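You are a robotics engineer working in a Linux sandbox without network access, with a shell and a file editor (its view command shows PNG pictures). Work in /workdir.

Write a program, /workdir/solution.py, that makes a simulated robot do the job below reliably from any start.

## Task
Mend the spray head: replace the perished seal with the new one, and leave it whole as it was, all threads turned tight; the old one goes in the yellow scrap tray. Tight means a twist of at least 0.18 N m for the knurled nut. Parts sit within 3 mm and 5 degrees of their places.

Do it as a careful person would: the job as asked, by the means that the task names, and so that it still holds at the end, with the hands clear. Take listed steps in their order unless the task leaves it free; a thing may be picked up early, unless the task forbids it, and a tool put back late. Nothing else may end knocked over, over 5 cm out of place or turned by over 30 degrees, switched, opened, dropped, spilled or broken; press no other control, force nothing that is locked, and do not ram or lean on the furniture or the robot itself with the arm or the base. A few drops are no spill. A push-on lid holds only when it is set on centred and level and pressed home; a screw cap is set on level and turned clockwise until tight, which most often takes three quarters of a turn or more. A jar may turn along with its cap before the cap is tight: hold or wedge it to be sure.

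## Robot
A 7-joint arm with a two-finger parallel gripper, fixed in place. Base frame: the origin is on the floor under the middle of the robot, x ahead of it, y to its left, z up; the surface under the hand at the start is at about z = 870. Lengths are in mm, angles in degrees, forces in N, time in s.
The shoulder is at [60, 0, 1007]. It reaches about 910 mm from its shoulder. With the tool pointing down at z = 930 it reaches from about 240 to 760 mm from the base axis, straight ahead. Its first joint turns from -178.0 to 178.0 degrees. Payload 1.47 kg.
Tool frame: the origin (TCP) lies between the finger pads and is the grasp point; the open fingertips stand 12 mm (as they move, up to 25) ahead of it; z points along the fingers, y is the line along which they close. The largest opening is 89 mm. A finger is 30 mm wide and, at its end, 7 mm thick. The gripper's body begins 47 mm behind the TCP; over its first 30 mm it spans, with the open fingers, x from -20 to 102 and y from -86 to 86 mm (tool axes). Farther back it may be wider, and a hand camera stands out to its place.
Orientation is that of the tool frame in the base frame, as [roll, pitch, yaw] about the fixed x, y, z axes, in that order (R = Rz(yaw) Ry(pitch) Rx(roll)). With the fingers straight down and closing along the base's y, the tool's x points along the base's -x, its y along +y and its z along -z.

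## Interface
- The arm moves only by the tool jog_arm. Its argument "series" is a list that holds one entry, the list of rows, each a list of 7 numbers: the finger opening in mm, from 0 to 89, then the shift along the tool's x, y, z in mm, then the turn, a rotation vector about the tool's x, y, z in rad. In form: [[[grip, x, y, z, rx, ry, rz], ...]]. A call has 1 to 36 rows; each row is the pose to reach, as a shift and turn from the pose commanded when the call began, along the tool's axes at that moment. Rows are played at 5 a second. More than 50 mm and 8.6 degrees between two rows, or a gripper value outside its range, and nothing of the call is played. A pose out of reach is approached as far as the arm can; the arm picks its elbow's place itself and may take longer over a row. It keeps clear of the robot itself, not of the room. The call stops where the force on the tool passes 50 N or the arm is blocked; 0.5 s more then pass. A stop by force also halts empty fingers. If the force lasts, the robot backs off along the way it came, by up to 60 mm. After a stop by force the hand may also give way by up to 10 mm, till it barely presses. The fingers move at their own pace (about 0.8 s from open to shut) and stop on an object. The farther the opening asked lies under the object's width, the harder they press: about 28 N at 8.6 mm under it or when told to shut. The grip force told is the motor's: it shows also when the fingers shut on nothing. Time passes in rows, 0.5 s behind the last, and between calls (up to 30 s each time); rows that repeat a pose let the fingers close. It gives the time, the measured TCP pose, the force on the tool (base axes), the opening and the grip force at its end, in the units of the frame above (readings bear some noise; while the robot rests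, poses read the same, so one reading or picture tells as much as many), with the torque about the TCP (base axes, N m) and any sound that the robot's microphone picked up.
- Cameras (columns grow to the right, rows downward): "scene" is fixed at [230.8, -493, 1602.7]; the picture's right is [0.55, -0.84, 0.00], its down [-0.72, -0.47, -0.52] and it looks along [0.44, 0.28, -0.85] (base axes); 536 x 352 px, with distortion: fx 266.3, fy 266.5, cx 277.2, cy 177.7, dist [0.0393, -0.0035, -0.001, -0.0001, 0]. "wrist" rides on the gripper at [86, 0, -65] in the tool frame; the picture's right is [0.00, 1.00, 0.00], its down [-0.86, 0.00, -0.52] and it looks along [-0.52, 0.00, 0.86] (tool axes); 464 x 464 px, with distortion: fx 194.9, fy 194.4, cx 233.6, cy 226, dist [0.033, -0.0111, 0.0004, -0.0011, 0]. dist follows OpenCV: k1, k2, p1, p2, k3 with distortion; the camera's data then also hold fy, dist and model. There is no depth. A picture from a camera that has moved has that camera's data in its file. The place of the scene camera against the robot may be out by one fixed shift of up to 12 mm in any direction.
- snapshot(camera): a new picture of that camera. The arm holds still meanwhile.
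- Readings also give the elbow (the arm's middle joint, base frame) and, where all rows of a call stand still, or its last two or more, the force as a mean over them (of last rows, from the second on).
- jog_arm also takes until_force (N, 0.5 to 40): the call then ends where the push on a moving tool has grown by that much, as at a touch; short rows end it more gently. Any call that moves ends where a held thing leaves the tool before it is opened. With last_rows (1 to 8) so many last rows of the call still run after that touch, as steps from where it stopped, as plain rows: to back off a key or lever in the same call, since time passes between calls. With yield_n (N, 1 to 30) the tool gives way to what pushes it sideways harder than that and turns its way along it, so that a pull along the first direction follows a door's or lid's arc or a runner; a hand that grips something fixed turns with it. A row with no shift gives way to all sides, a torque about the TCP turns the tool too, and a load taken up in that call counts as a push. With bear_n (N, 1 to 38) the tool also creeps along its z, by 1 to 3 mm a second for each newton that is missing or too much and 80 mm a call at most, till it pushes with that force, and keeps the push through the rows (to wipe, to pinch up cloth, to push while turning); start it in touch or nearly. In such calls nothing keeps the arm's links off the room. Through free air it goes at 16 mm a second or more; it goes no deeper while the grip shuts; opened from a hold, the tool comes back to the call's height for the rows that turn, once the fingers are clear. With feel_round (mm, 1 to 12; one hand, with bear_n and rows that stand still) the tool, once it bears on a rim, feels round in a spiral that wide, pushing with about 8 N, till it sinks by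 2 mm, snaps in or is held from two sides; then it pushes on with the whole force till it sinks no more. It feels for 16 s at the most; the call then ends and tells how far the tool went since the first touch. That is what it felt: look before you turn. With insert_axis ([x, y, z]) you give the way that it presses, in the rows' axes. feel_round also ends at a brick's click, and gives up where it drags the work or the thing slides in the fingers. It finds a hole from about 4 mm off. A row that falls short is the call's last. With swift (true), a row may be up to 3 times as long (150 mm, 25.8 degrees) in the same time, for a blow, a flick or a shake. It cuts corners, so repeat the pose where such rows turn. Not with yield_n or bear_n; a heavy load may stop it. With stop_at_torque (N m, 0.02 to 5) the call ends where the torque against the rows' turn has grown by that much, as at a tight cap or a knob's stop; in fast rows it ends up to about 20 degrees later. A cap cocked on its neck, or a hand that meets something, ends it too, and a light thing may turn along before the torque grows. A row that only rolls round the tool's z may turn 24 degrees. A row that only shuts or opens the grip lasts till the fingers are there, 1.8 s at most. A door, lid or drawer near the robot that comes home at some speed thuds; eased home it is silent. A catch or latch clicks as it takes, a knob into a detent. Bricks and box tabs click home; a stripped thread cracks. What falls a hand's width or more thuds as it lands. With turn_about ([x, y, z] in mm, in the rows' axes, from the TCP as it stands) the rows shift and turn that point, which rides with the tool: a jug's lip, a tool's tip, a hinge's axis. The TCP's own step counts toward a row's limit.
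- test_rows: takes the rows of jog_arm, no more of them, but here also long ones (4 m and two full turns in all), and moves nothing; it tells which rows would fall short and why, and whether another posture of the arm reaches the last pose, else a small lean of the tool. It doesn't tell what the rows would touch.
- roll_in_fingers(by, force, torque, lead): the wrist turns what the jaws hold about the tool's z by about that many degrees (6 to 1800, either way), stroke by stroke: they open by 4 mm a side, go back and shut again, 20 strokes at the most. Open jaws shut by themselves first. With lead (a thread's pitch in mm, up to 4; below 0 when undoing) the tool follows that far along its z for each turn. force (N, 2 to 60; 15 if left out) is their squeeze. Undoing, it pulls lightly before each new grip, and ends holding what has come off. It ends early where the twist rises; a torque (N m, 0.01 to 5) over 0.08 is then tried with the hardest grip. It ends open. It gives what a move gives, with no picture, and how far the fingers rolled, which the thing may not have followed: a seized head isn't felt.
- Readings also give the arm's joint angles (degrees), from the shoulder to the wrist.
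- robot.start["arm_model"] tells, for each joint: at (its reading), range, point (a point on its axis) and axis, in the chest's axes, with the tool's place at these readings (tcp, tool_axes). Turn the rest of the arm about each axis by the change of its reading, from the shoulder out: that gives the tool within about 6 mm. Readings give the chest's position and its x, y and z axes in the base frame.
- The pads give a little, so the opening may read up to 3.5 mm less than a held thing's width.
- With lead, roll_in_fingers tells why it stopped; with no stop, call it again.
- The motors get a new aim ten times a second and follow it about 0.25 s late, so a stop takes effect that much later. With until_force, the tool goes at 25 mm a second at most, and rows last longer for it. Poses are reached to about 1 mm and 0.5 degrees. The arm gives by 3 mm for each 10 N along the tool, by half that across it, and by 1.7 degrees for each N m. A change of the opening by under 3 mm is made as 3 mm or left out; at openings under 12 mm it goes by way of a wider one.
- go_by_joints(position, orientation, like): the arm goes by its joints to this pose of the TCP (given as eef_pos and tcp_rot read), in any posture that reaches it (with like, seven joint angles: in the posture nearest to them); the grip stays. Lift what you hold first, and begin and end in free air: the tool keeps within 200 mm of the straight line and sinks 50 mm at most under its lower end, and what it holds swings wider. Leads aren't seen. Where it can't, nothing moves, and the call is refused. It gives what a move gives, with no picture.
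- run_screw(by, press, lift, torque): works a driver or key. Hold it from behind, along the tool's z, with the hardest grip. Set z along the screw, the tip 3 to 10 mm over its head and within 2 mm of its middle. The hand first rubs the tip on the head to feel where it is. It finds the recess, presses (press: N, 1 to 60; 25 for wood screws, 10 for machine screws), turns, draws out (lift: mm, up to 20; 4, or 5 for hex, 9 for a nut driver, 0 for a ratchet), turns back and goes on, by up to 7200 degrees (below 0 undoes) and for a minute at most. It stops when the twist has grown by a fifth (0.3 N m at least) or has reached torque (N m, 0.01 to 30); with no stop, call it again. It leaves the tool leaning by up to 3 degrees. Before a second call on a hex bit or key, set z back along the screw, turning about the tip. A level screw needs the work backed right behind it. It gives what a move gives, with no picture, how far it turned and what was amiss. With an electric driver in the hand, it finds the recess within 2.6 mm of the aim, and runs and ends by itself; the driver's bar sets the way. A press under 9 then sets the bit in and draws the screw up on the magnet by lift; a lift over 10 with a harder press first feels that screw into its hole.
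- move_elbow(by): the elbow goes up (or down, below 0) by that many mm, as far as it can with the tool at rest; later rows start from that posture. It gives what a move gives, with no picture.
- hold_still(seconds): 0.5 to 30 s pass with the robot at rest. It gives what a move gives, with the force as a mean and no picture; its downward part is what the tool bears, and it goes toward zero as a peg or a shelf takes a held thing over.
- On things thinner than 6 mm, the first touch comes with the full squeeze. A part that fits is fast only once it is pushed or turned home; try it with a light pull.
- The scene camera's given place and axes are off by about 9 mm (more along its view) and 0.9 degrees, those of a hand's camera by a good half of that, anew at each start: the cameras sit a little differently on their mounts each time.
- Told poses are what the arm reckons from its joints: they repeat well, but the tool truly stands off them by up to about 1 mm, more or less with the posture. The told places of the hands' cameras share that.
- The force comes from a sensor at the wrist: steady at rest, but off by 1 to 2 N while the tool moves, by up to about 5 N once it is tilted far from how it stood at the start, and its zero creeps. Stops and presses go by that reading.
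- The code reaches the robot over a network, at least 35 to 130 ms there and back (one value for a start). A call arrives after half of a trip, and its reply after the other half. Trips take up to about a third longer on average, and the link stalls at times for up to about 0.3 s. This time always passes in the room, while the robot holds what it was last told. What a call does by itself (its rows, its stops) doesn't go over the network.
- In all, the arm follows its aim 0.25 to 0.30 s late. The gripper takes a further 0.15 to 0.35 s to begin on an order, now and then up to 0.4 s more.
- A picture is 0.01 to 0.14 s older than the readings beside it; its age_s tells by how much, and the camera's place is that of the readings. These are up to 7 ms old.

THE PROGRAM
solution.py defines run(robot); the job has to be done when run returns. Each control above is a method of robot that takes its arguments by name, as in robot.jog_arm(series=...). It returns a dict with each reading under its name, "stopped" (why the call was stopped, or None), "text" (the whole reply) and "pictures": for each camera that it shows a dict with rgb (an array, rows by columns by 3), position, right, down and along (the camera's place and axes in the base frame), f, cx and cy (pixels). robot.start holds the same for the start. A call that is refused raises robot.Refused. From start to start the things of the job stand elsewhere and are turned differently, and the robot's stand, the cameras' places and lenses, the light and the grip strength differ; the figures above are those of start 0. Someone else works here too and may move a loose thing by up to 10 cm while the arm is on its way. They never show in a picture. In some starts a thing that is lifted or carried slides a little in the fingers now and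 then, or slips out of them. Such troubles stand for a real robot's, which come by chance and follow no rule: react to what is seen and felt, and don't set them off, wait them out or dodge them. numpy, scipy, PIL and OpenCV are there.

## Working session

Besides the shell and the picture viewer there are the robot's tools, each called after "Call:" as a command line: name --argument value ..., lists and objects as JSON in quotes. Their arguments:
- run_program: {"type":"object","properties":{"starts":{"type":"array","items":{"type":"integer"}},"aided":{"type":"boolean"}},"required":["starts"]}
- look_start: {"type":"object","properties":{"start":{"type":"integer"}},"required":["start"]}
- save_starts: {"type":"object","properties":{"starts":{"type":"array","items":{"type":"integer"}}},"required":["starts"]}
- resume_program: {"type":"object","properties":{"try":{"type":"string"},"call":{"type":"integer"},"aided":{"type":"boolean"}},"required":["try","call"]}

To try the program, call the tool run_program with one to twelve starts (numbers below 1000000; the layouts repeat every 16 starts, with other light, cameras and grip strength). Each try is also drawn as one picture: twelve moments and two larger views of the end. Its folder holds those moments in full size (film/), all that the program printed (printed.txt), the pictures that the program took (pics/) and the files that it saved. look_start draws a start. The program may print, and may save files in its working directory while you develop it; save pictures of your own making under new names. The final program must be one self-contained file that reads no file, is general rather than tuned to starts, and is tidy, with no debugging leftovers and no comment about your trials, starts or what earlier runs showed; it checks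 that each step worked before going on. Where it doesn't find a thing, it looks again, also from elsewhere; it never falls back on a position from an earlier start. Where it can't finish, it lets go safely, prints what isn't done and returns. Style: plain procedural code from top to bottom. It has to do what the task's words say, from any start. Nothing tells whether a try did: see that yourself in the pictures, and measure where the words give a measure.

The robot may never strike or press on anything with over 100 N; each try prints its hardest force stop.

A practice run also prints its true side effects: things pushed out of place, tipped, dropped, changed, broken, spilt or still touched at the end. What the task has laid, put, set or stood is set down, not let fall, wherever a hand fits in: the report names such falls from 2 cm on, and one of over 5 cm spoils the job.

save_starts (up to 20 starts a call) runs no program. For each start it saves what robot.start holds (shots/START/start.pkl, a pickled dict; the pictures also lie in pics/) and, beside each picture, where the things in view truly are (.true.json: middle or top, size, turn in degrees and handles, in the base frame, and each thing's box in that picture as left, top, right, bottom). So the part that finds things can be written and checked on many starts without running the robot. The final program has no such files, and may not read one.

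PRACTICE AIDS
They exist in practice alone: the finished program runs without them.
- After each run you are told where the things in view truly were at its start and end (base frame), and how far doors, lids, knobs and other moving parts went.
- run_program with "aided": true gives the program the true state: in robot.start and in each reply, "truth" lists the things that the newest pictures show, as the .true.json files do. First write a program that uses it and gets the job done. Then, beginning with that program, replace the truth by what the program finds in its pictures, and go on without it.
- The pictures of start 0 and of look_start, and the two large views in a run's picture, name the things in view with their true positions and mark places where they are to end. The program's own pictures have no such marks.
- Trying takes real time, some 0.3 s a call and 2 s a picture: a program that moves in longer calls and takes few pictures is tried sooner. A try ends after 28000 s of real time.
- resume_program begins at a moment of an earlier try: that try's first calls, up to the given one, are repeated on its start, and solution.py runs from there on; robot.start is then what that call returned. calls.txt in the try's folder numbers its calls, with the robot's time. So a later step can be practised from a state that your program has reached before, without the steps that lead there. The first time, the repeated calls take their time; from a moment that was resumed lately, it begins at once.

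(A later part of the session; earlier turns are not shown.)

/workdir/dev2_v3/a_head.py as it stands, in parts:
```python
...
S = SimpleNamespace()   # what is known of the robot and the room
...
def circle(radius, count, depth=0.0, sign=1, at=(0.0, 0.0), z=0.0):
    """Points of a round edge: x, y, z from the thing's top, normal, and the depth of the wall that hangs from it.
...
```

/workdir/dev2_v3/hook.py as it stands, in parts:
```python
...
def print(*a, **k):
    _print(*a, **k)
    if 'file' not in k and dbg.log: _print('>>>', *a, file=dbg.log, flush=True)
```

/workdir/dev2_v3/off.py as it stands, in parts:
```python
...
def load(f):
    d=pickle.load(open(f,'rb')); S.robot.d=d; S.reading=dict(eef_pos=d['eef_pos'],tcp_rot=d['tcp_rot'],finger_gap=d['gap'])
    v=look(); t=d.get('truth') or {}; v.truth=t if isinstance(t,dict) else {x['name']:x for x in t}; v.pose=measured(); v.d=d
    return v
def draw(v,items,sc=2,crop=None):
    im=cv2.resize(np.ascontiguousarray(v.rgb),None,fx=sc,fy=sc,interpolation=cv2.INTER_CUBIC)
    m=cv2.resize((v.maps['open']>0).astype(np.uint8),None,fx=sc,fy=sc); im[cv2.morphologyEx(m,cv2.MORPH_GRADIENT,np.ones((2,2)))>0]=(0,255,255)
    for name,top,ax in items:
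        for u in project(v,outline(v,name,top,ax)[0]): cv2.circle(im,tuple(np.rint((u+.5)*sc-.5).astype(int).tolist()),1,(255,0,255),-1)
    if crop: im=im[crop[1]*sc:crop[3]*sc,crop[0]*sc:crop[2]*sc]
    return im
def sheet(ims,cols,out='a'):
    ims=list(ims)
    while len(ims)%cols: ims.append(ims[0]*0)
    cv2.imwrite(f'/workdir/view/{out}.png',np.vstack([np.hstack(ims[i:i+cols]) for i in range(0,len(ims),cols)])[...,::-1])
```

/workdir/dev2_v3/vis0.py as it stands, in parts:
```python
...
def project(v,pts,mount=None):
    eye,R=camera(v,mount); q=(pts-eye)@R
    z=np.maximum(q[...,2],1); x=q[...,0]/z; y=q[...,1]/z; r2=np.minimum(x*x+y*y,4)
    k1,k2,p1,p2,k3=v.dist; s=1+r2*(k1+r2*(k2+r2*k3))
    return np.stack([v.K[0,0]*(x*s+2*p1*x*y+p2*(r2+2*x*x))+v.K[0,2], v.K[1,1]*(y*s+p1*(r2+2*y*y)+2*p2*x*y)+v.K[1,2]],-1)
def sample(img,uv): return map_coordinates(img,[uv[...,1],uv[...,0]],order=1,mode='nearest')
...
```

Call:
run_program --starts '[220,209,210,211,213,215,217,222]' --aided true

```text
start 220: the program ran to its end; ended at 576 s after 293 calls; force stops 0; side effects: none; picture: runs/031_start220/film.png
truly, at the start (base frame, mm): spray head middle [657.0, -130.0, 926.0], turned -136.0 degrees; new seal middle [602.0, -232.0, 891.0], turned -135.0 degrees; spray plate middle [657.0, -130.0, 950.0], turned -136.0 degrees; guard ring middle [657.0, -130.0, 955.0], turned -136.0 degrees; knurled nut middle [657.0, -130.0, 968.0], turned -136.0 degrees; yellow scrap tray top [621.0, -307.0, 879.0], turned 136.0 degrees; repair board middle [640.0, -145.0, 882.0], turned -135.0 degrees; steel parts dish middle [354.0, -283.0, 891.0], turned -135.0 degrees
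truly, at the end (base frame, mm): spray head middle [657.0, -129.0, 926.0], turned -136.0 degrees; new seal middle [603.0, -232.0, 891.0], turned -135.0 degrees; swirl disc middle [442.0, -130.0, 874.0], turned 20.0 degrees; spray plate middle [605.0, 29.0, 880.0], turned 138.0 degrees; guard ring middle [511.0, -60.0, 879.0], turned -136.0 degrees; knurled nut middle [579.0, -20.0, 878.0], turned -86.0 degrees; perished seal middle [624.0, -310.0, 882.0], turned -136.0 degrees; yellow scrap tray top [621.0, -307.0, 879.0], turned 135.0 degrees; repair board middle [640.0, -145.0, 882.0], turned -135.0 degrees; spray head leaflet middle [884.0, 236.0, 1003.0], turned -140.0 degrees
truly, parts that move: peeler table foot drawer slides from 0 (shut) to 135 (open) mm: 0 at the start, 0 to 0 on the way, 0 at the end; urn plug fuse drawer slides from 0 (shut) to 135 (open) mm: 0 at the start, 0 to 0 on the way, 0 at the end; laundry plug fuse drawer slides from 0 (shut) to 135 (open) mm: -0 at the start, -0 to -0 on the way, -0 at the end; urn lid knob drawer slides from 0 (shut) to 135 (open) mm: 0 at the start, 0 to 0 on the way, 0 at the end; laundry control knob drawer slides from 0 (shut) to 135 (open) mm: 0 at the start, 0 to 0 on the way, 0 at the end; urn control knob drawer slides from 0 (shut) to 135 (open) mm: -0 at the start, -0 to -0 on the way, -0 at the end; peeler control knob drawer slides from 0 (shut) to 135 (open) mm: 0 at the start, 0 to 0 on the way, 0 at the end; peeler hose tail drawer slides from 0 (shut) to 135 (open) mm: 0 at the start, 0 to 0 on the way, 0 at the end
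[('disc', 'park'), ('nut', 'park'), ('plate', 'park')]
the nut slipped out of the fingers; trying again
the plate slipped out of the fingers; trying again
the disc slipped out of the fingers; trying again
Not done: the old seal is lost.
t 575.6 real 1074 cpu 121

start 209: the program ran to its end; ended at 589 s after 347 calls; force stops 0; side effects: none; picture: runs/031_start209/film.png
truly, at the start (base frame, mm): spray head middle [614.0, -161.0, 926.0], turned -145.0 degrees; new seal middle [567.0, -267.0, 891.0], turned -135.0 degrees; spray plate middle [614.0, -161.0, 950.0], turned -145.0 degrees; guard ring middle [614.0, -161.0, 955.0], turned -145.0 degrees; knurled nut middle [614.0, -161.0, 968.0], turned -145.0 degrees; yellow scrap tray top [488.0, -297.0, 882.0], turned -135.0 degrees; steel parts dish middle [318.0, -318.0, 891.0], turned -135.0 degrees; scrap tray middle [488.0, -297.0, 887.0], turned -135.0 degrees; peeler table foot drawer middle [566.0, -523.0, 1200.0], slid to 0.0 (shut 0.0, open 135.0); urn plug fuse drawer middle [566.0, -523.0, 1115.0], slid to 0.0 (shut 0.0, open 135.0); sink table foot drawer middle [566.0, -523.0, 1285.0], slid to 0.0 (shut 0.0, open 135.0); laundry table foot drawer middle [566.0, -523.0, 1030.0], slid to 0.0 (shut 0.0, open 135.0); peeler tap washer drawer middle [438.0, -651.0, 1200.0], slid to 0.0 (shut 0.0, open 135.0); urn tap aerator drawer middle [438.0, -651.0, 1115.0], slid to 0.0 (shut 0.0, open 135.0); sink control knob drawer middle [438.0, -651.0, 1285.0], slid to -0.0 (shut 0.0, open 135.0); laundry lamp starter drawer middle [438.0, -651.0, 1030.0], slid to 0.0 (shut 0.0, open 135.0)
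truly, at the end (base frame, mm): spray head middle [614.0, -161.0, 926.0], turned -145.0 degrees; new seal middle [299.0, -174.0, 874.0], turned -95.0 degrees; swirl disc middle [384.0, -177.0, 874.0], turned -146.0 degrees; spray plate middle [564.0, 11.0, 880.0], turned -128.0 degrees; guard ring middle [455.0, -105.0, 879.0], turned -144.0 degrees; knurled nut middle [511.0, -49.0, 878.0], turned -18.0 degrees; perished seal middle [486.0, -297.0, 886.0], turned 173.0 degrees; yellow scrap tray top [488.0, -297.0, 882.0], turned -135.0 degrees; steel parts dish middle [318.0, -318.0, 891.0], turned -135.0 degrees; scrap tray middle [488.0, -297.0, 887.0], turned -135.0 degrees
truly, parts that move: peeler table foot drawer slides from 0 (shut) to 135 (open) mm: 0 at the start, 0 to 0 on the way, 0 at the end; urn plug fuse drawer slides from 0 (shut) to 135 (open) mm: 0 at the start, 0 to 0 on the way, 0 at the end; sink table foot drawer slides from 0 (shut) to 135 (open) mm: 0 at the start, 0 to 0 on the way, 0 at the end; laundry table foot drawer slides from 0 (shut) to 135 (open) mm: 0 at the start, 0 to 0 on the way, 0 at the end; peeler tap washer drawer slides from 0 (shut) to 135 (open) mm: 0 at the start, 0 to 0 on the way, 0 at the end; urn tap aerator drawer slides from 0 (shut) to 135 (open) mm: 0 at the start, 0 to 0 on the way, 0 at the end; sink control knob drawer slides from 0 (shut) to 135 (open) mm: -0 at the start, -0 to -0 on the way, -0 at the end; laundry lamp starter drawer slides from 0 (shut) to 135 (open) mm: 0 at the start, 0 to 0 on the way, 0 at the end
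[('old seal', 'scrap'), ('new seal', 'fit'), ('plate', 'park')]
the plate slipped out of the fingers; trying again
the old seal slipped out of the fingers; trying again
the new seal slipped out of the fingers; trying again
the new seal was not caught; trying again
Not done: there is no free spot for the new seal.
t 588.5 real 1087 cpu 84

start 210: the program ran to its end; ended at 747 s after 433 calls; force stops 0; side effects: none; picture: runs/031_start210/film.png
truly, at the start (base frame, mm): spray head middle [563.0, 16.0, 926.0], turned -91.0 degrees; new seal middle [590.0, -88.0, 891.0], turned -90.0 degrees; spray plate middle [563.0, 16.0, 950.0], turned -91.0 degrees; guard ring middle [563.0, 16.0, 955.0], turned -91.0 degrees; knurled nut middle [563.0, 16.0, 968.0], turned -91.0 degrees; yellow scrap tray top [555.0, -165.0, 882.0], turned -90.0 degrees; repair board middle [555.0, 0.0, 882.0], turned -90.0 degrees; scrap tray middle [555.0, -165.0, 887.0], turned -90.0 degrees; peeler hose tail drawer middle [770.0, -90.0, 1200.0], slid to 0.0 (shut 0.0, open 135.0); urn control knob drawer middle [770.0, -90.0, 1115.0], slid to -0.0 (shut 0.0, open 135.0); steel parts dish middle [450.0, -300.0, 891.0], turned -90.0 degrees; sink hose tail drawer middle [770.0, -90.0, 1285.0], slid to 0.0 (shut 0.0, open 135.0); peeler control knob drawer middle [770.0, 90.0, 1200.0], slid to 0.0 (shut 0.0, open 135.0); urn lid knob drawer middle [770.0, 90.0, 1115.0], slid to 0.0 (shut 0.0, open 135.0); laundry control knob drawer middle [770.0, -90.0, 1030.0], slid to 0.0 (shut 0.0, open 135.0); sink sealing ring drawer middle [770.0, 90.0, 1285.0], slid to -0.0 (shut 0.0, open 135.0)
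truly, at the end (base frame, mm): spray head middle [561.0, 14.0, 926.0], turned -91.0 degrees; spray plate middle [561.0, 14.0, 950.0], turned 52.0 degrees; guard ring middle [560.0, 14.0, 955.0], turned -97.0 degrees; knurled nut middle [561.0, 14.0, 968.0], turned -39.0 degrees; perished seal middle [555.0, -165.0, 886.0], turned -34.0 degrees; yellow scrap tray top [554.0, -166.0, 882.0], turned -90.0 degrees; repair board middle [554.0, -1.0, 882.0], turned -90.0 degrees; scrap tray middle [554.0, -166.0, 887.0], turned -90.0 degrees; laundry plug fuse drawer middle [770.0, 90.0, 1030.0], slid to -0.0 (shut 0.0, open 135.0); urn lid knob drawer middle [770.0, 90.0, 1115.0], slid to 0.0 (shut 0.0, open 135.0); laundry control knob drawer middle [770.0, -90.0, 1030.0], slid to 0.0 (shut 0.0, open 135.0); urn control knob drawer middle [770.0, -90.0, 1115.0], slid to -0.0 (shut 0.0, open 135.0); peeler control knob drawer middle [770.0, 90.0, 1200.0], slid to 0.0 (shut 0.0, open 135.0); steel parts dish middle [450.0, -300.0, 891.0], turned -90.0 degrees; peeler hose tail drawer middle [770.0, -90.0, 1200.0], slid to 0.0 (shut 0.0, open 135.0); sink sealing ring drawer middle [770.0, 90.0, 1285.0], slid to -0.0 (shut 0.0, open 135.0)
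truly, parts that move: peeler hose tail drawer slides from 0 (shut) to 135 (open) mm: 0 at the start, 0 to 0 on the way, 0 at the end; urn control knob drawer slides from 0 (shut) to 135 (open) mm: -0 at the start, -0 to -0 on the way, -0 at the end; sink hose tail drawer slides from 0 (shut) to 135 (open) mm: 0 at the start, 0 to 0 on the way, 0 at the end; peeler control knob drawer slides from 0 (shut) to 135 (open) mm: 0 at the start, 0 to 0 on the way, 0 at the end; urn lid knob drawer slides from 0 (shut) to 135 (open) mm: 0 at the start, 0 to 0 on the way, 0 at the end; laundry control knob drawer slides from 0 (shut) to 135 (open) mm: 0 at the start, 0 to 0 on the way, 0 at the end; sink sealing ring drawer slides from 0 (shut) to 135 (open) mm: -0 at the start, -0 to -0 on the way, -0 at the end; laundry plug fuse drawer slides from 0 (shut) to 135 (open) mm: -0 at the start, -0 to -0 on the way, -0 at the end
[('disc', 'fit'), ('plate', 'park'), ('plate', 'fit')]
the plate slipped out of the fingers; trying again
the disc slipped out of the fingers; trying again
the plate slipped out of the fingers; trying again
The spray head is mended.
t 746.9 real 1610 cpu 99

start 211: the program ran to its end; ended at 748 s after 477 calls; force stops 0; side effects: old seal was dropped, not set down; picture: runs/031_start211/film.png
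truly, at the start (base frame, mm): spray head middle [510.0, -359.0, 926.0], turned -141.0 degrees; new seal middle [426.0, -479.0, 891.0], turned -135.0 degrees; spray plate middle [510.0, -359.0, 950.0], turned -141.0 degrees; guard ring middle [510.0, -359.0, 955.0], turned -141.0 degrees; knurled nut middle [510.0, -359.0, 968.0], turned -141.0 degrees; yellow scrap tray top [346.0, -509.0, 882.0], turned -135.0 degrees; spray head leaflet middle [749.0, -62.0, 1003.0], turned -126.0 degrees
truly, at the end (base frame, mm): spray head middle [509.0, -360.0, 926.0], turned -140.0 degrees; new seal middle [426.0, -480.0, 891.0], turned -135.0 degrees; swirl disc middle [278.0, -378.0, 874.0], turned -150.0 degrees; spray plate middle [446.0, -178.0, 880.0], turned 178.0 degrees; guard ring middle [334.0, -300.0, 879.0], turned -150.0 degrees; knurled nut middle [390.0, -236.0, 878.0], turned -55.0 degrees; perished seal middle [478.0, -389.0, 906.0], turned 44.0 degrees; yellow scrap tray top [346.0, -509.0, 882.0], turned -135.0 degrees; repair board middle [463.0, -393.0, 882.0], turned -135.0 degrees; scrap tray middle [346.0, -509.0, 887.0], turned -135.0 degrees; steel parts dish middle [177.0, -530.0, 891.0], turned -135.0 degrees
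truly, parts that move: laundry plug fuse drawer slides from 0 (shut) to 135 (open) mm: -0 at the start, -0 to -0 on the way, -0 at the end; urn lid knob drawer slides from 0 (shut) to 135 (open) mm: 0 at the start, 0 to 0 on the way, 0 at the end; laundry control knob drawer slides from 0 (shut) to 135 (open) mm: 0 at the start, 0 to 0 on the way, 0 at the end; urn control knob drawer slides from 0 (shut) to 135 (open) mm: -0 at the start, -0 to -0 on the way, -0 at the end; peeler control knob drawer slides from 0 (shut) to 135 (open) mm: 0 at the start, 0 to 0 on the way, 0 at the end; peeler hose tail drawer slides from 0 (shut) to 135 (open) mm: 0 at the start, 0 to 0 on the way, 0 at the end; laundry sealing ring drawer slides from 0 (shut) to 135 (open) mm: 0 at the start, 0 to 0 on the way, 0 at the end; urn sealing ring drawer slides from 0 (shut) to 135 (open) mm: 0 at the start, 0 to 0 on the way, 0 at the end
[('disc', 'park'), ('old seal', 'scrap'), ('plate', 'fit')]
the disc slipped out of the fingers; trying again
the old seal slipped out of the fingers; trying again
the old seal was not caught; trying again
the old seal was not caught; trying again
the old seal was not caught; trying again
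the old seal was not caught; trying again
the old seal was not caught; trying again
the old seal was not caught; trying again
the old seal was not caught; trying again
the old seal was not caught; trying again
the old seal was not caught; trying again
the old seal was not caught; trying again
the old seal was not caught; trying again
the old seal was not caught; trying again
the old seal was not caught; trying again
Not done: the old seal could not be put in its place.
t 747.8 real 1414 cpu 180

start 213: the program ran to its end; ended at 670 s after 369 calls; force stops 0; side effects: none; picture: runs/031_start213/film.png
truly, at the start (base frame, mm): spray head middle [432.0, -441.0, 926.0], turned -133.0 degrees; new seal middle [355.0, -550.0, 891.0], turned -135.0 degrees; spray plate middle [432.0, -441.0, 950.0], turned -133.0 degrees; guard ring middle [432.0, -441.0, 955.0], turned -133.0 degrees; knurled nut middle [433.0, -441.0, 968.0], turned -133.0 degrees; yellow scrap tray top [276.0, -580.0, 882.0], turned -135.0 degrees; steel parts dish middle [106.0, -601.0, 891.0], turned -135.0 degrees; scrap tray middle [276.0, -580.0, 887.0], turned -135.0 degrees
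truly, at the end (base frame, mm): spray head middle [433.0, -440.0, 926.0], turned -134.0 degrees; spray plate middle [433.0, -439.0, 950.0], turned -133.0 degrees; guard ring middle [433.0, -440.0, 955.0], turned -144.0 degrees; knurled nut middle [433.0, -440.0, 968.0], turned 164.0 degrees; perished seal middle [277.0, -577.0, 886.0], turned -73.0 degrees; yellow scrap tray top [276.0, -579.0, 882.0], turned -135.0 degrees; repair board middle [393.0, -463.0, 882.0], turned -135.0 degrees; scrap tray middle [276.0, -579.0, 887.0], turned -135.0 degrees; laundry plug fuse drawer middle [608.0, -552.0, 1030.0], slid to -0.0 (shut 0.0, open 135.0); urn lid knob drawer middle [608.0, -552.0, 1115.0], slid to 0.0 (shut 0.0, open 135.0); laundry control knob drawer middle [481.0, -679.0, 1030.0], slid to 0.0 (shut 0.0, open 135.0); urn control knob drawer middle [481.0, -679.0, 1115.0], slid to -0.0 (shut 0.0, open 135.0); peeler control knob drawer middle [608.0, -552.0, 1200.0], slid to 0.0 (shut 0.0, open 135.0); peeler hose tail drawer middle [481.0, -679.0, 1200.0], slid to 0.0 (shut 0.0, open 135.0); laundry sealing ring drawer middle [735.0, -424.0, 1030.0], slid to 0.0 (shut 0.0, open 135.0); steel parts dish middle [106.0, -601.0, 891.0], turned -135.0 degrees
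truly, parts that move: peeler control knob drawer slides from 0 (shut) to 135 (open) mm: 0 at the start, 0 to 0 on the way, 0 at the end; laundry plug fuse drawer slides from 0 (shut) to 135 (open) mm: -0 at the start, -0 to -0 on the way, -0 at the end; urn lid knob drawer slides from 0 (shut) to 135 (open) mm: 0 at the start, 0 to 0 on the way, 0 at the end; laundry control knob drawer slides from 0 (shut) to 135 (open) mm: 0 at the start, 0 to 0 on the way, 0 at the end; urn control knob drawer slides from 0 (shut) to 135 (open) mm: -0 at the start, -0 to -0 on the way, -0 at the end; peeler hose tail drawer slides from 0 (shut) to 135 (open) mm: 0 at the start, 0 to 0 on the way, 0 at the end; laundry sealing ring drawer slides from 0 (shut) to 135 (open) mm: 0 at the start, 0 to 0 on the way, 0 at the end; urn sealing ring drawer slides from 0 (shut) to 135 (open) mm: 0 at the start, 0 to 0 on the way, 0 at the end
[('nut', 'park'), ('ring', 'fit'), ('plate', 'park')]
the nut slipped out of the fingers; trying again
the plate slipped out of the fingers; trying again
the plate was not caught; trying again
the ring slipped out of the fingers; trying again
The spray head is mended.
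t 670.0 real 1384 cpu 68

start 215: the program ran to its end; ended at 459 s after 181 calls; force stops 0; side effects: none; picture: runs/031_start215/film.png
truly, at the start (base frame, mm): spray head middle [675.0, -250.0, 926.0], turned -125.0 degrees; new seal middle [602.0, -373.0, 891.0], turned -135.0 degrees; spray plate middle [675.0, -250.0, 950.0], turned -125.0 degrees; guard ring middle [675.0, -250.0, 955.0], turned -125.0 degrees; knurled nut middle [675.0, -250.0, 968.0], turned -125.0 degrees; yellow scrap tray top [521.0, -305.0, 882.0], turned -112.0 degrees; scrap tray middle [521.0, -305.0, 887.0], turned -112.0 degrees; steel parts dish middle [354.0, -424.0, 891.0], turned -135.0 degrees; repair board middle [640.0, -286.0, 882.0], turned -135.0 degrees; peeler hose tail drawer middle [728.0, -502.0, 1200.0], slid to 0.0 (shut 0.0, open 135.0); peeler table foot drawer middle [601.0, -629.0, 1200.0], slid to 0.0 (shut 0.0, open 135.0); urn control knob drawer middle [728.0, -502.0, 1115.0], slid to -0.0 (shut 0.0, open 135.0); urn plug fuse drawer middle [601.0, -629.0, 1115.0], slid to 0.0 (shut 0.0, open 135.0); sink hose tail drawer middle [728.0, -502.0, 1285.0], slid to 0.0 (shut 0.0, open 135.0); sink table foot drawer middle [601.0, -629.0, 1285.0], slid to 0.0 (shut 0.0, open 135.0); table foot middle [623.0, -595.0, 1029.0], turned 114.0 degrees
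truly, at the end (base frame, mm): spray head middle [676.0, -251.0, 926.0], turned -125.0 degrees; new seal middle [603.0, -374.0, 891.0], turned -135.0 degrees; swirl disc middle [520.0, -253.0, 888.0], turned 129.0 degrees; spray plate middle [617.0, -72.0, 880.0], turned -174.0 degrees; guard ring middle [517.0, -199.0, 879.0], turned -126.0 degrees; knurled nut middle [574.0, -143.0, 878.0], turned -3.0 degrees; perished seal middle [676.0, -251.0, 944.0], turned -125.0 degrees; yellow scrap tray top [521.0, -305.0, 882.0], turned -112.0 degrees; scrap tray middle [521.0, -305.0, 887.0], turned -112.0 degrees; repair board middle [640.0, -287.0, 882.0], turned -135.0 degrees; steel parts dish middle [354.0, -424.0, 891.0], turned -135.0 degrees; laundry plug fuse drawer middle [856.0, -375.0, 1030.0], slid to -0.0 (shut 0.0, open 135.0); urn lid knob drawer middle [856.0, -375.0, 1115.0], slid to 0.0 (shut 0.0, open 135.0); laundry control knob drawer middle [728.0, -502.0, 1030.0], slid to 0.0 (shut 0.0, open 135.0); peeler control knob drawer middle [856.0, -375.0, 1200.0], slid to 0.0 (shut 0.0, open 135.0); peeler hose tail drawer middle [728.0, -502.0, 1200.0], slid to 0.0 (shut 0.0, open 135.0)
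truly, parts that move: peeler hose tail drawer slides from 0 (shut) to 135 (open) mm: 0 at the start, 0 to 0 on the way, 0 at the end; peeler table foot drawer slides from 0 (shut) to 135 (open) mm: 0 at the start, 0 to 0 on the way, 0 at the end; urn control knob drawer slides from 0 (shut) to 135 (open) mm: -0 at the start, -0 to -0 on the way, -0 at the end; urn plug fuse drawer slides from 0 (shut) to 135 (open) mm: 0 at the start, 0 to 0 on the way, 0 at the end; sink hose tail drawer slides from 0 (shut) to 135 (open) mm: 0 at the start, 0 to 0 on the way, 0 at the end; sink table foot drawer slides from 0 (shut) to 135 (open) mm: 0 at the start, 0 to 0 on the way, 0 at the end; laundry plug fuse drawer slides from 0 (shut) to 135 (open) mm: -0 at the start, -0 to -0 on the way, -0 at the end; urn lid knob drawer slides from 0 (shut) to 135 (open) mm: 0 at the start, 0 to 0 on the way, 0 at the end
[('disc', 'park'), ('nut', 'fit'), ('plate', 'fit')]
the disc slipped out of the fingers; trying again
Not done: the disc is lost.
t 458.5 real 970 cpu 176

start 217: the program ran to its end; ended at 697 s after 365 calls; force stops 0; side effects: none; picture: runs/031_start217/film.png
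truly, at the start (base frame, mm): spray head middle [617.0, -90.0, 926.0], turned -131.0 degrees; new seal middle [567.0, -197.0, 891.0], turned -135.0 degrees; spray plate middle [617.0, -90.0, 950.0], turned -131.0 degrees; guard ring middle [617.0, -90.0, 955.0], turned -131.0 degrees; knurled nut middle [617.0, -90.0, 968.0], turned -131.0 degrees; yellow scrap tray top [496.0, -154.0, 882.0], turned 148.0 degrees; steel parts dish middle [318.0, -247.0, 891.0], turned -135.0 degrees; peeler table foot drawer middle [566.0, -453.0, 1200.0], slid to 0.0 (shut 0.0, open 135.0); urn plug fuse drawer middle [566.0, -453.0, 1115.0], slid to 0.0 (shut 0.0, open 135.0); sink table foot drawer middle [566.0, -453.0, 1285.0], slid to 0.0 (shut 0.0, open 135.0); peeler tap washer drawer middle [438.0, -580.0, 1200.0], slid to 0.0 (shut 0.0, open 135.0); urn tap aerator drawer middle [438.0, -580.0, 1115.0], slid to 0.0 (shut 0.0, open 135.0); laundry table foot drawer middle [566.0, -453.0, 1030.0], slid to 0.0 (shut 0.0, open 135.0); scrap tray middle [496.0, -154.0, 887.0], turned 148.0 degrees; sink control knob drawer middle [438.0, -580.0, 1285.0], slid to -0.0 (shut 0.0, open 135.0); lamp starter middle [425.0, -580.0, 1028.0], turned 100.0 degrees
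truly, at the end (base frame, mm): spray head middle [616.0, -88.0, 926.0], turned -132.0 degrees; spray plate middle [616.0, -88.0, 950.0], turned -141.0 degrees; guard ring middle [616.0, -88.0, 955.0], turned -51.0 degrees; knurled nut middle [616.0, -88.0, 968.0], turned -85.0 degrees; perished seal middle [497.0, -154.0, 886.0], turned -129.0 degrees; yellow scrap tray top [496.0, -153.0, 882.0], turned 148.0 degrees; repair board middle [604.0, -109.0, 882.0], turned -135.0 degrees; scrap tray middle [496.0, -153.0, 887.0], turned 148.0 degrees; laundry plug fuse drawer middle [820.0, -198.0, 1030.0], slid to -0.0 (shut 0.0, open 135.0); urn lid knob drawer middle [820.0, -198.0, 1115.0], slid to 0.0 (shut 0.0, open 135.0); laundry control knob drawer middle [693.0, -325.0, 1030.0], slid to 0.0 (shut 0.0, open 135.0); urn control knob drawer middle [693.0, -325.0, 1115.0], slid to -0.0 (shut 0.0, open 135.0); peeler control knob drawer middle [820.0, -198.0, 1200.0], slid to 0.0 (shut 0.0, open 135.0); steel parts dish middle [318.0, -247.0, 891.0], turned -135.0 degrees; peeler hose tail drawer middle [693.0, -325.0, 1200.0], slid to 0.0 (shut 0.0, open 135.0); sink sealing ring drawer middle [820.0, -198.0, 1285.0], slid to -0.0 (shut 0.0, open 135.0)
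truly, parts that move: peeler table foot drawer slides from 0 (shut) to 135 (open) mm: 0 at the start, 0 to 0 on the way, 0 at the end; urn plug fuse drawer slides from 0 (shut) to 135 (open) mm: 0 at the start, 0 to 0 on the way, 0 at the end; sink table foot drawer slides from 0 (shut) to 135 (open) mm: 0 at the start, 0 to 0 on the way, 0 at the end; peeler tap washer drawer slides from 0 (shut) to 135 (open) mm: 0 at the start, 0 to 0 on the way, 0 at the end; urn tap aerator drawer slides from 0 (shut) to 135 (open) mm: 0 at the start, 0 to 0 on the way, 0 at the end; laundry table foot drawer slides from 0 (shut) to 135 (open) mm: 0 at the start, 0 to 0 on the way, 0 at the end; sink control knob drawer slides from 0 (shut) to 135 (open) mm: -0 at the start, -0 to -0 on the way, -0 at the end; peeler hose tail drawer slides from 0 (shut) to 135 (open) mm: 0 at the start, 0 to 0 on the way, 0 at the end
[('disc', 'park'), ('ring', 'park'), ('plate', 'fit')]
the ring slipped out of the fingers; trying again
the disc slipped out of the fingers; trying again
the disc was not caught; trying again
the plate slipped out of the fingers; trying again
The spray head is mended.
t 697.4 real 1438 cpu 108

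start 222: the program ran to its end; ended at 896 s after 474 calls; force stops 0; side effects: none; picture: runs/031_start222/film.png
truly, at the start (base frame, mm): spray head middle [644.0, -16.0, 926.0], turned -134.0 degrees; new seal middle [532.0, -161.0, 891.0], turned -135.0 degrees; spray plate middle [644.0, -16.0, 950.0], turned -134.0 degrees; guard ring middle [644.0, -16.0, 955.0], turned -134.0 degrees; knurled nut middle [644.0, -16.0, 968.0], turned -134.0 degrees; yellow scrap tray top [502.0, -66.0, 882.0], turned 128.0 degrees; plug fuse middle [506.0, -393.0, 1120.0], turned 97.0 degrees; peeler tap washer drawer middle [403.0, -545.0, 1200.0], slid to 0.0 (shut 0.0, open 135.0); peeler table foot drawer middle [530.0, -417.0, 1200.0], slid to 0.0 (shut 0.0, open 135.0); sink control knob drawer middle [403.0, -545.0, 1285.0], slid to -0.0 (shut 0.0, open 135.0); sink table foot drawer middle [530.0, -417.0, 1285.0], slid to 0.0 (shut 0.0, open 135.0); urn tap aerator drawer middle [403.0, -545.0, 1115.0], slid to 0.0 (shut 0.0, open 135.0); urn plug fuse drawer middle [530.0, -417.0, 1115.0], slid to 0.0 (shut 0.0, open 135.0); steel parts dish middle [283.0, -212.0, 891.0], turned -135.0 degrees; laundry lamp starter drawer middle [403.0, -545.0, 1030.0], slid to 0.0 (shut 0.0, open 135.0); laundry table foot drawer middle [530.0, -417.0, 1030.0], slid to 0.0 (shut 0.0, open 135.0)
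truly, at the end (base frame, mm): spray head middle [645.0, -16.0, 926.0], turned -134.0 degrees; spray plate middle [645.0, -15.0, 950.0], turned 152.0 degrees; guard ring middle [645.0, -15.0, 955.0], turned 9.0 degrees; knurled nut middle [645.0, -16.0, 968.0], turned -126.0 degrees; perished seal middle [504.0, -69.0, 886.0], turned -132.0 degrees; yellow scrap tray top [503.0, -67.0, 882.0], turned 128.0 degrees; scrap tray middle [503.0, -67.0, 887.0], turned 128.0 degrees; repair board middle [569.0, -74.0, 882.0], turned -135.0 degrees; laundry plug fuse drawer middle [785.0, -163.0, 1030.0], slid to -0.0 (shut 0.0, open 135.0); urn lid knob drawer middle [785.0, -163.0, 1115.0], slid to 0.0 (shut 0.0, open 135.0); peeler control knob drawer middle [785.0, -163.0, 1200.0], slid to 0.0 (shut 0.0, open 135.0); spray head leaflet middle [818.0, 282.0, 1003.0], turned -140.0 degrees; laundry sealing ring drawer middle [912.0, -35.0, 1030.0], slid to 0.0 (shut 0.0, open 135.0); urn sealing ring drawer middle [912.0, -35.0, 1115.0], slid to 0.0 (shut 0.0, open 135.0); laundry control knob drawer middle [658.0, -290.0, 1030.0], slid to 0.0 (shut 0.0, open 135.0); urn control knob drawer middle [658.0, -290.0, 1115.0], slid to -0.0 (shut 0.0, open 135.0)
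truly, parts that move: peeler tap washer drawer slides from 0 (shut) to 135 (open) mm: 0 at the start, 0 to 0 on the way, 0 at the end; peeler table foot drawer slides from 0 (shut) to 135 (open) mm: 0 at the start, 0 to 0 on the way, 0 at the end; sink control knob drawer slides from 0 (shut) to 135 (open) mm: -0 at the start, -0 to -0 on the way, -0 at the end; sink table foot drawer slides from 0 (shut) to 135 (open) mm: 0 at the start, 0 to 0 on the way, 0 at the end; urn tap aerator drawer slides from 0 (shut) to 135 (open) mm: 0 at the start, 0 to 0 on the way, 0 at the end; urn plug fuse drawer slides from 0 (shut) to 135 (open) mm: 0 at the start, 0 to 0 on the way, 0 at the end; laundry lamp starter drawer slides from 0 (shut) to 135 (open) mm: 0 at the start, 0 to 0 on the way, 0 at the end; laundry table foot drawer slides from 0 (shut) to 135 (open) mm: 0 at the start, 0 to 0 on the way, 0 at the end
[('ring', 'park'), ('nut', 'fit'), ('plate', 'fit')]
the ring slipped out of the fingers; trying again
the plate slipped out of the fingers; trying again
the plate slipped out of the fingers; trying again
the plate is not seen where it was; trying again
the nut slipped out of the fingers; trying again
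The spray head is mended.
t 896.3 real 1837 cpu 128
```

```bash
cd /workdir/runs/031_start220; n=$(grep -n 'old seal scrap' log.txt | head -1 | cut -d: -f1); sed -n "$n,$((n+75))p" log.txt | grep -v '^travel'| /workdir/dev2/lg 150; echo; cd ../030_start300;  n=$(grep -n 'old seal scrap' log.txt | head -1 | cut -d: -f1); sed -n "$n,$((n+30))p" log.txt | grep -v '^travel'| /workdir/dev2/lg 150
```

```text
===== old seal scrap after call 212
stance [494.0, 30.0] room 10.73
  #213 473.4 8 g45  [653.1, -123.0, 1009.1] F [-0.1, 0.4, -1.3] T 0.0 g 45.2 0.2  
#214 pic 37
head 0.67 0.78 [-0.18 -0.51 32.  ] 0.02
  #215 476.3 10 g45 u4 [653.1, -124.3, 969.2] F [-0.1, 0.4, -0.7] T -0.01 g 45.2 0.1  
  #216 477.6 1 g31  [653.1, -124.2, 969.2] F [-0.2, 0.4, -0.6] T -0.01 g 34.0 6.4  
  #217 480.1 9 g31 u5 [652.8, -123.7, 1009.8] F [-0.4, 0.3, -0.7] T 0.0 g 34.0 6.5  
  #218 481.4 3 g31  [638.7, -191.6, 1009.5] F [-0.8, 0.3, -0.6] T 0.03 g 34.0 6.6  
  #219 483.6 4 g31  [618.0, -300.5, 930.6] F [-0.4, 0.4, -0.8] T 0.0 g 34.0 6.6  
#220 pic 38
      TRUE perished seal (623.0, -305.0, 905.0, -136.0, 1)
tray 0.83 [ 3.12 -4.01 -2.06]
  #221 485.7 1 g31  [620.3, -305.5, 930.6] F [-0.3, 0.5, -0.7] T -0.01 g 34.0 6.8  
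  #222 487.4 5 g31 u3 [620.0, -305.4, 911.9] F [-0.5, 0.3, -0.7] T 0.02 g 34.0 6.6  
  #223 490.2 19 g31 u3 [619.8, -305.3, 908.0] F [-0.1, 0.6, 0.4] T -0.01 g 34.0 6.4 stopped in row 11: the force on the tool changed by as much as was
  #224 491.6 1 g38  [619.7, -305.3, 907.9] F [-0.2, 0.7, -0.6] T -0.01 g 37.6 0.1  
  #225 492.8 3 g38  [619.7, -304.9, 935.8] F [-0.3, 0.4, -0.7] T 0.0 g 37.6 0.0  
#226 pic 39
      TRUE perished seal (624.0, -310.0, 882.0, -136.0, 7)
part old seal 0.27 0.23 [-4.24  4.48  0.  ]
  #227 494.6 4 g70  [595.9, -281.2, 1031.5] F [-0.1, 0.0, -0.4] T 0.0 g 70.4 0.0  
#228 pic 40
likely [(0.28, array([ 657., -148.,  948.])), (0.44, array([ 628., -313.,  878.])), (0.42, array([ 649., -176.,  896.]))]
  #229 497.9 4 g70  [597.1, -217.5, 1032.0] F [-1.0, 0.1, -0.7] T 0.03 g 70.4 0.1  
  #230 499.0 1 g70  [617.8, -239.0, 1030.9] F [-0.5, 0.2, -0.6] T 0.01 g 70.4 0.0  
#231 pic 41
  #232 501.0 6 g70  [568.9, -315.6, 1032.3] F [-0.4, 0.8, -1.2] T -0.01 g 70.4 0.0  
#233 pic 42
inspect old seal 0.37 [ 625.02 -310.05  885.14] 8.52
  #234 504.0 7 g70  [667.3, -129.6, 1031.8] F [-0.1, 0.5, -0.4] T 0.0 g 70.4 0.1  
#235 pic 43
  #236 505.5 3 g70  [602.9, -193.1, 1031.8] F [-0.2, 0.3, -0.7] T 0.0 g 70.4 0.1  
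#237 pic 44
inspect old seal 0.23 [ 651.97 -174.95  894.5 ] 3.77
  #238 507.8 4 g70  [500.1, -234.4, 1031.5] F [-0.2, 0.3, -1.2] T 0.0 g 70.4 0.0  
#239 pic 45
likely [(0.38, array([ 644., -138.,  956.])), (0.37, array([ 593., -137.,  910.])), (0.28, array([ 562., -307.,  910.]))]
  #240 511.6 7 g70  [661.6, -91.8, 1031.3] F [0.1, 0.1, -0.5] T 0.0 g 70.4 0.1  
#241 pic 46
  #242 513.1 3 g70  [597.1, -155.5, 1031.7] F [-0.3, 0.2, -0.5] T 0.01 g 70.4 0.0  
#243 pic 47
inspect old seal 0.17 [ 629.34 -157.99  936.17] 17.05
  #244 514.8 2 g70  [611.4, -91.7, 1032.3] F [-0.3, 0.0, 0.0] T 0.01 g 70.4 0.1  
#245 pic 48
  #246 517.1 3 g70  [546.9, -154.1, 1032.0] F [0.1, 0.3, -0.5] T 0.0 g 70.4 0.0  
#247 pic 49
inspect old seal 0.3 [ 612.28 -133.86  890.57] 26.96
  #248 519.6 2 g70  [592.7, -143.2, 1032.6] F [-0.1, 0.4, -0.5] T 0.01 g 70.4 0.0  
#249 pic 50
likely [(0.32, array([ 660., -125.,  948.])), (0.41, array([ 654., -163.,  910.])), (0.39, array([ 616., -135.,  878.]))]
  #250 522.8 3 g70  [671.5, -117.7, 1030.9] F [-0.1, 0.2, -0.6] T 0.0 g 70.4 0.0  
#251 pic 51
  #252 524.3 3 g70  [608.2, -180.4, 1032.3] F [-0.4, 0.3, -0.7] T 0.02 g 70.4 0.1  
#253 pic 52
inspect old seal 0.22 [ 647.72 -173.58  904.26] 12.85
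  #254 526.5 3 g70  [633.5, -89.3, 1031.2] F [-0.1, 0.2, -0.4] T 0.01 g 70.4 0.1  
#255 pic 53
  #256 528.7 3 g70  [570.5, -152.5, 1032.0] F [0.0, 0.4, -0.2] T 0.0 g 70.4 0.1  

===== old seal scrap after call 125
stance [494.0, 30.0] room 9.72
  #126 240.0 1 g45  [442.1, -136.9, 926.7] F [0.2, -0.1, -0.3] T 0.0 g 43.9 0.0  
  #127 241.8 5 g45  [581.2, -128.3, 1008.9] F [0.2, -0.1, -0.2] T 0.0 g 43.9 0.1  
  #128 243.0 3 g45  [651.1, -123.5, 1009.3] F [0.3, -0.2, -0.2] T 0.0 g 43.9 0.2  
#129 pic 19
head 0.69 0.79 [-0.4  -0.33 32.  ] 0.15
  #130 246.0 11 g45 u4 [650.5, -124.0, 969.0] F [0.2, 0.0, -0.3] T 0.0 g 43.9 0.1  
  #131 247.8 1 g31  [650.5, -124.0, 969.1] F [0.5, -0.1, -0.5] T -0.01 g 34.1 7.5  
  #132 250.2 9 g31 u5 [650.3, -124.3, 1009.5] F [0.3, -0.2, -0.5] T -0.01 g 34.1 8.5  
  #133 251.6 3 g31  [636.2, -192.9, 1009.6] F [0.0, -0.4, -0.5] T 0.02 g 34.1 8.1  
  #134 253.8 4 g31  [615.5, -301.1, 931.9] F [0.5, 0.0, -0.8] T -0.02 g 34.1 8.1  
#135 pic 20
      TRUE perished seal (621.0, -306.0, 907.0, -132.0, 0)
tray 0.7 [ 1.77 -8.08 -1.35]
  #136 255.7 1 g31  [617.0, -310.2, 931.9] F [0.3, 0.1, -0.8] T -0.01 g 34.1 7.6  
#137 pic 21
      TRUE perished seal (623.0, -315.0, 907.0, -133.0, 0)
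tray 0.82 [ 2.28  5.   -0.91]
  #138 256.7 1 g31  [619.0, -305.1, 931.5] F [0.1, -0.2, -0.7] T 0.02 g 34.1 8.0  
  #139 258.3 5 g31 u3 [618.9, -305.4, 911.3] F [0.4, 0.0, -0.5] T -0.02 g 34.1 8.0  
  #140 260.9 19 g31 u3 [619.4, -305.4, 908.0] F [0.5, -0.3, 0.7] T 0.0 g 34.1 8.5 stopped in row 10: the force on the tool changed by as much as was a
  #141 261.9 1 g38  [619.3, -305.3, 907.8] F [0.5, -0.2, -0.3] T 0.0 g 37.2 0.1  
  #142 263.2 3 g38  [618.8, -304.5, 936.2] F [0.2, 0.1, -0.3] T -0.01 g 37.2 0.0  
#143 pic 22
      TRUE perished seal (625.0, -310.0, 882.0, -133.0, 7)
part old seal 0.27 0.22 [ 1.73 -1.56  0.  ]
```

```bash
cd /workdir/dev2; cat > t18.py <<'E'
exec(open('off.py').read())
ims=[]
for r,n in (('031_start220',39),('031_start220',40),('031_start220',41),('031_start220',42),('030_start300',22),('030_start301',None),('030_start304',None),('030_start311',None)):
    if n is None:
        L=open(f'/workdir/runs/{r}/log.txt').read().split('\n'); k=[i for i,l in enumerate(L) if l.startswith('part old seal')][0]
        n=int([l for l in L[:k] if ' pic ' in l][-1].split()[-1])
    S.mount=pickle.load(open(f'/workdir/runs/{r}/x_{n}.pkl','rb'))['mount']
    v=load(f'/workdir/runs/{r}/x_{n}.pkl')
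    t=np.array(v.truth['perished seal']['centre'],float)+[0,0,4]
    c=project(v,t).astype(int)
    im=draw(v,[],4,(c[0]-50,c[1]-50,c[0]+50,c[1]+50))
    im=np.clip(255*(im/255.)**0.7,0,255).astype(np.uint8)
    ims.append(cv2.resize(im,(400,400)))
sheet(ims,4)
E
python3 t18.py; grep -h 'part old seal' ../runs/03[01]*/log.txt
```

```text
part old seal 0.27 0.22 [ 1.73 -1.56  0.  ]
part old seal 0.57 0.61 [-0.87 -0.25  0.  ]
part old seal 0.5 0.47 [-0.17  0.03  0.  ]
part old seal 0.5 0.18 [0.92 0.52 0.  ]
part old seal 0.54 0.39 [-0.38  0.32  0.  ]
part old seal 0.57 0.56 [0.9  0.17 0.  ]
part old seal 0.57 0.55 [-0.48 -0.1   0.  ]
part old seal 0.61 0.47 [ 0.4  -0.11  0.  ]
part old seal 0.62 0.73 [-0.72  0.89  0.  ]
part old seal 0.64 0.63 [1.23 1.43 0.  ]
part old seal 0.83 0.9 [ 0.21 -0.35  0.  ]
part old seal 0.56 0.67 [-0.33 -0.11  0.  ]
part old seal 0.61 0.51 [ 0.08 -0.84  0.  ]
part old seal 0.65 0.71 [-0.21  0.16  0.  ]
part old seal 0.59 0.75 [-0.54  0.4   0.  ]
part old seal 0.27 0.23 [-4.24  4.48  0.  ]
part old seal 0.51 0.27 [-0.01  0.49  0.  ]
```

View /workdir/view/a.png

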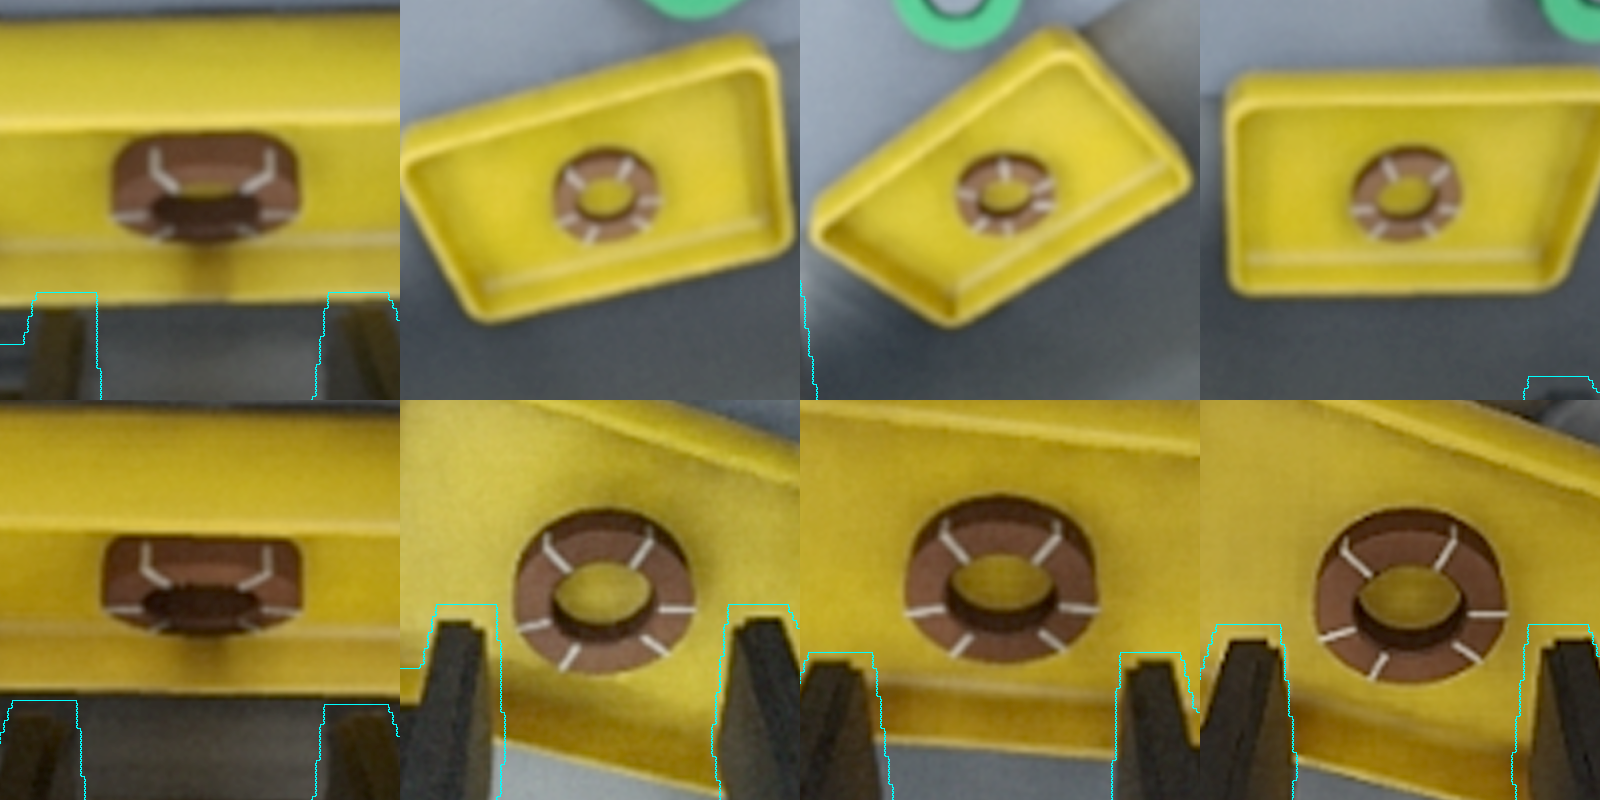

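```bash
cd /workdir/dev2; cat > t19.py <<'E'
exec(open('off.py').read())
import collections
out=[]; keepers=[]
for f in sorted(glob.glob('/workdir/runs/03[01]*/x_*.pkl')):
    d=pickle.load(open(f,'rb')); t={x['name']:x for x in d['truth'] or []}
    if 'perished seal' not in t: continue
    s=t['perished seal']
    if s['tilt']>10: continue
    c=np.array(s['centre'],float)
    if np.linalg.norm(c-d['position'])>260: continue
    S.mount=d['mount']; v=load(f)
    rgb=np.asarray(v.rgb,np.float32); pixels=rgb.reshape(-1,3); bright=pixels.max(1)
    grey=pixels[(bright>40)&(bright<235)&(pixels.min(1)>0.65*bright)]
    rgb=rgb/np.median(grey/grey.mean(1,keepdims=True),0)
    px=project(v,c+[0,0,4]+circle(13,24)[:,:3]); ok=sample(v,'open',px)>0.99
    if ok.sum()<12: continue
    p=np.rint(px[ok]).astype(int); col=np.median(rgb[p[:,1],p[:,0]],0)
    out.append((f.split('/')[3],col)); keepers.append(f)
D=collections.defaultdict(list)
for r,c in out: D[r].append(c)
for r,c in D.items():
    c=np.array(c); ch=c/c.sum(1,keepdims=True); print(r,len(c),np.median(c,0),np.median(ch,0)*100,ch.std(0)*100)
pickle.dump(keepers,open('/tmp/seal.pkl','wb'))
E
python3 t19.py
```

```text
030_start300 7 [83.69 52.49 30.47] [51.63 31.43 17.42] [6.92 1.29 5.82]
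030_start301 5 [100.76  62.86  39.41] [49.54 30.01 20.17] [6.62 1.33 5.33]
030_start302 18 [106.32  67.21  43.48] [49.14 31.02 19.82] [4.02 0.79 3.38]
030_start303 11 [118.25  80.47  52.07] [47.78 32.03 20.14] [4.24 0.93 3.65]
030_start304 19 [128.4   87.3   57.71] [46.97 32.16 20.7 ] [3.94 0.73 3.62]
030_start305 6 [108.34  68.76  44.11] [48.91 31.11 20.13] [5.86 1.15 4.8 ]
030_start306 5 [92.12 58.38 35.97] [50.31 30.75 19.12] [6.77 1.38 5.48]
030_start307 6 [85.46 53.5  33.53] [49.55 31.03 19.42] [6.27 1.04 5.32]
030_start308 5 [100.76  62.26  40.65] [49.47 30.57 19.96] [6.68 1.46 5.33]
030_start311 18 [114.41  76.93  50.61] [47.37 31.74 20.78] [3.71 0.86 3.05]
031_start209 13 [111.07  72.08  49.47] [47.57 31.45 21.1 ] [3.79 0.79 3.15]
031_start210 12 [89.89 52.75 32.13] [51.33 30.33 18.4 ] [5.1  1.03 4.17]
031_start211 4 [86.99 51.21 30.42] [51.62 30.34 18.05] [8.05 1.37 6.69]
031_start213 5 [82.48 48.47 29.2 ] [48.87 31.1  19.85] [6.93 1.25 5.71]
031_start215 11 [110.88  69.81  44.16] [48.75 31.49 19.76] [4.38 0.61 3.82]
031_start217 22 [95.09 57.35 33.87] [51.13 30.44 18.37] [3.92 0.81 3.26]
031_start220 8 [119.26  80.    52.  ] [47.42 31.38 20.85] [4.82 0.83 4.19]
031_start222 20 [112.34  74.89  50.68] [46.91 31.43 21.48] [4.58 0.85 3.89]
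```

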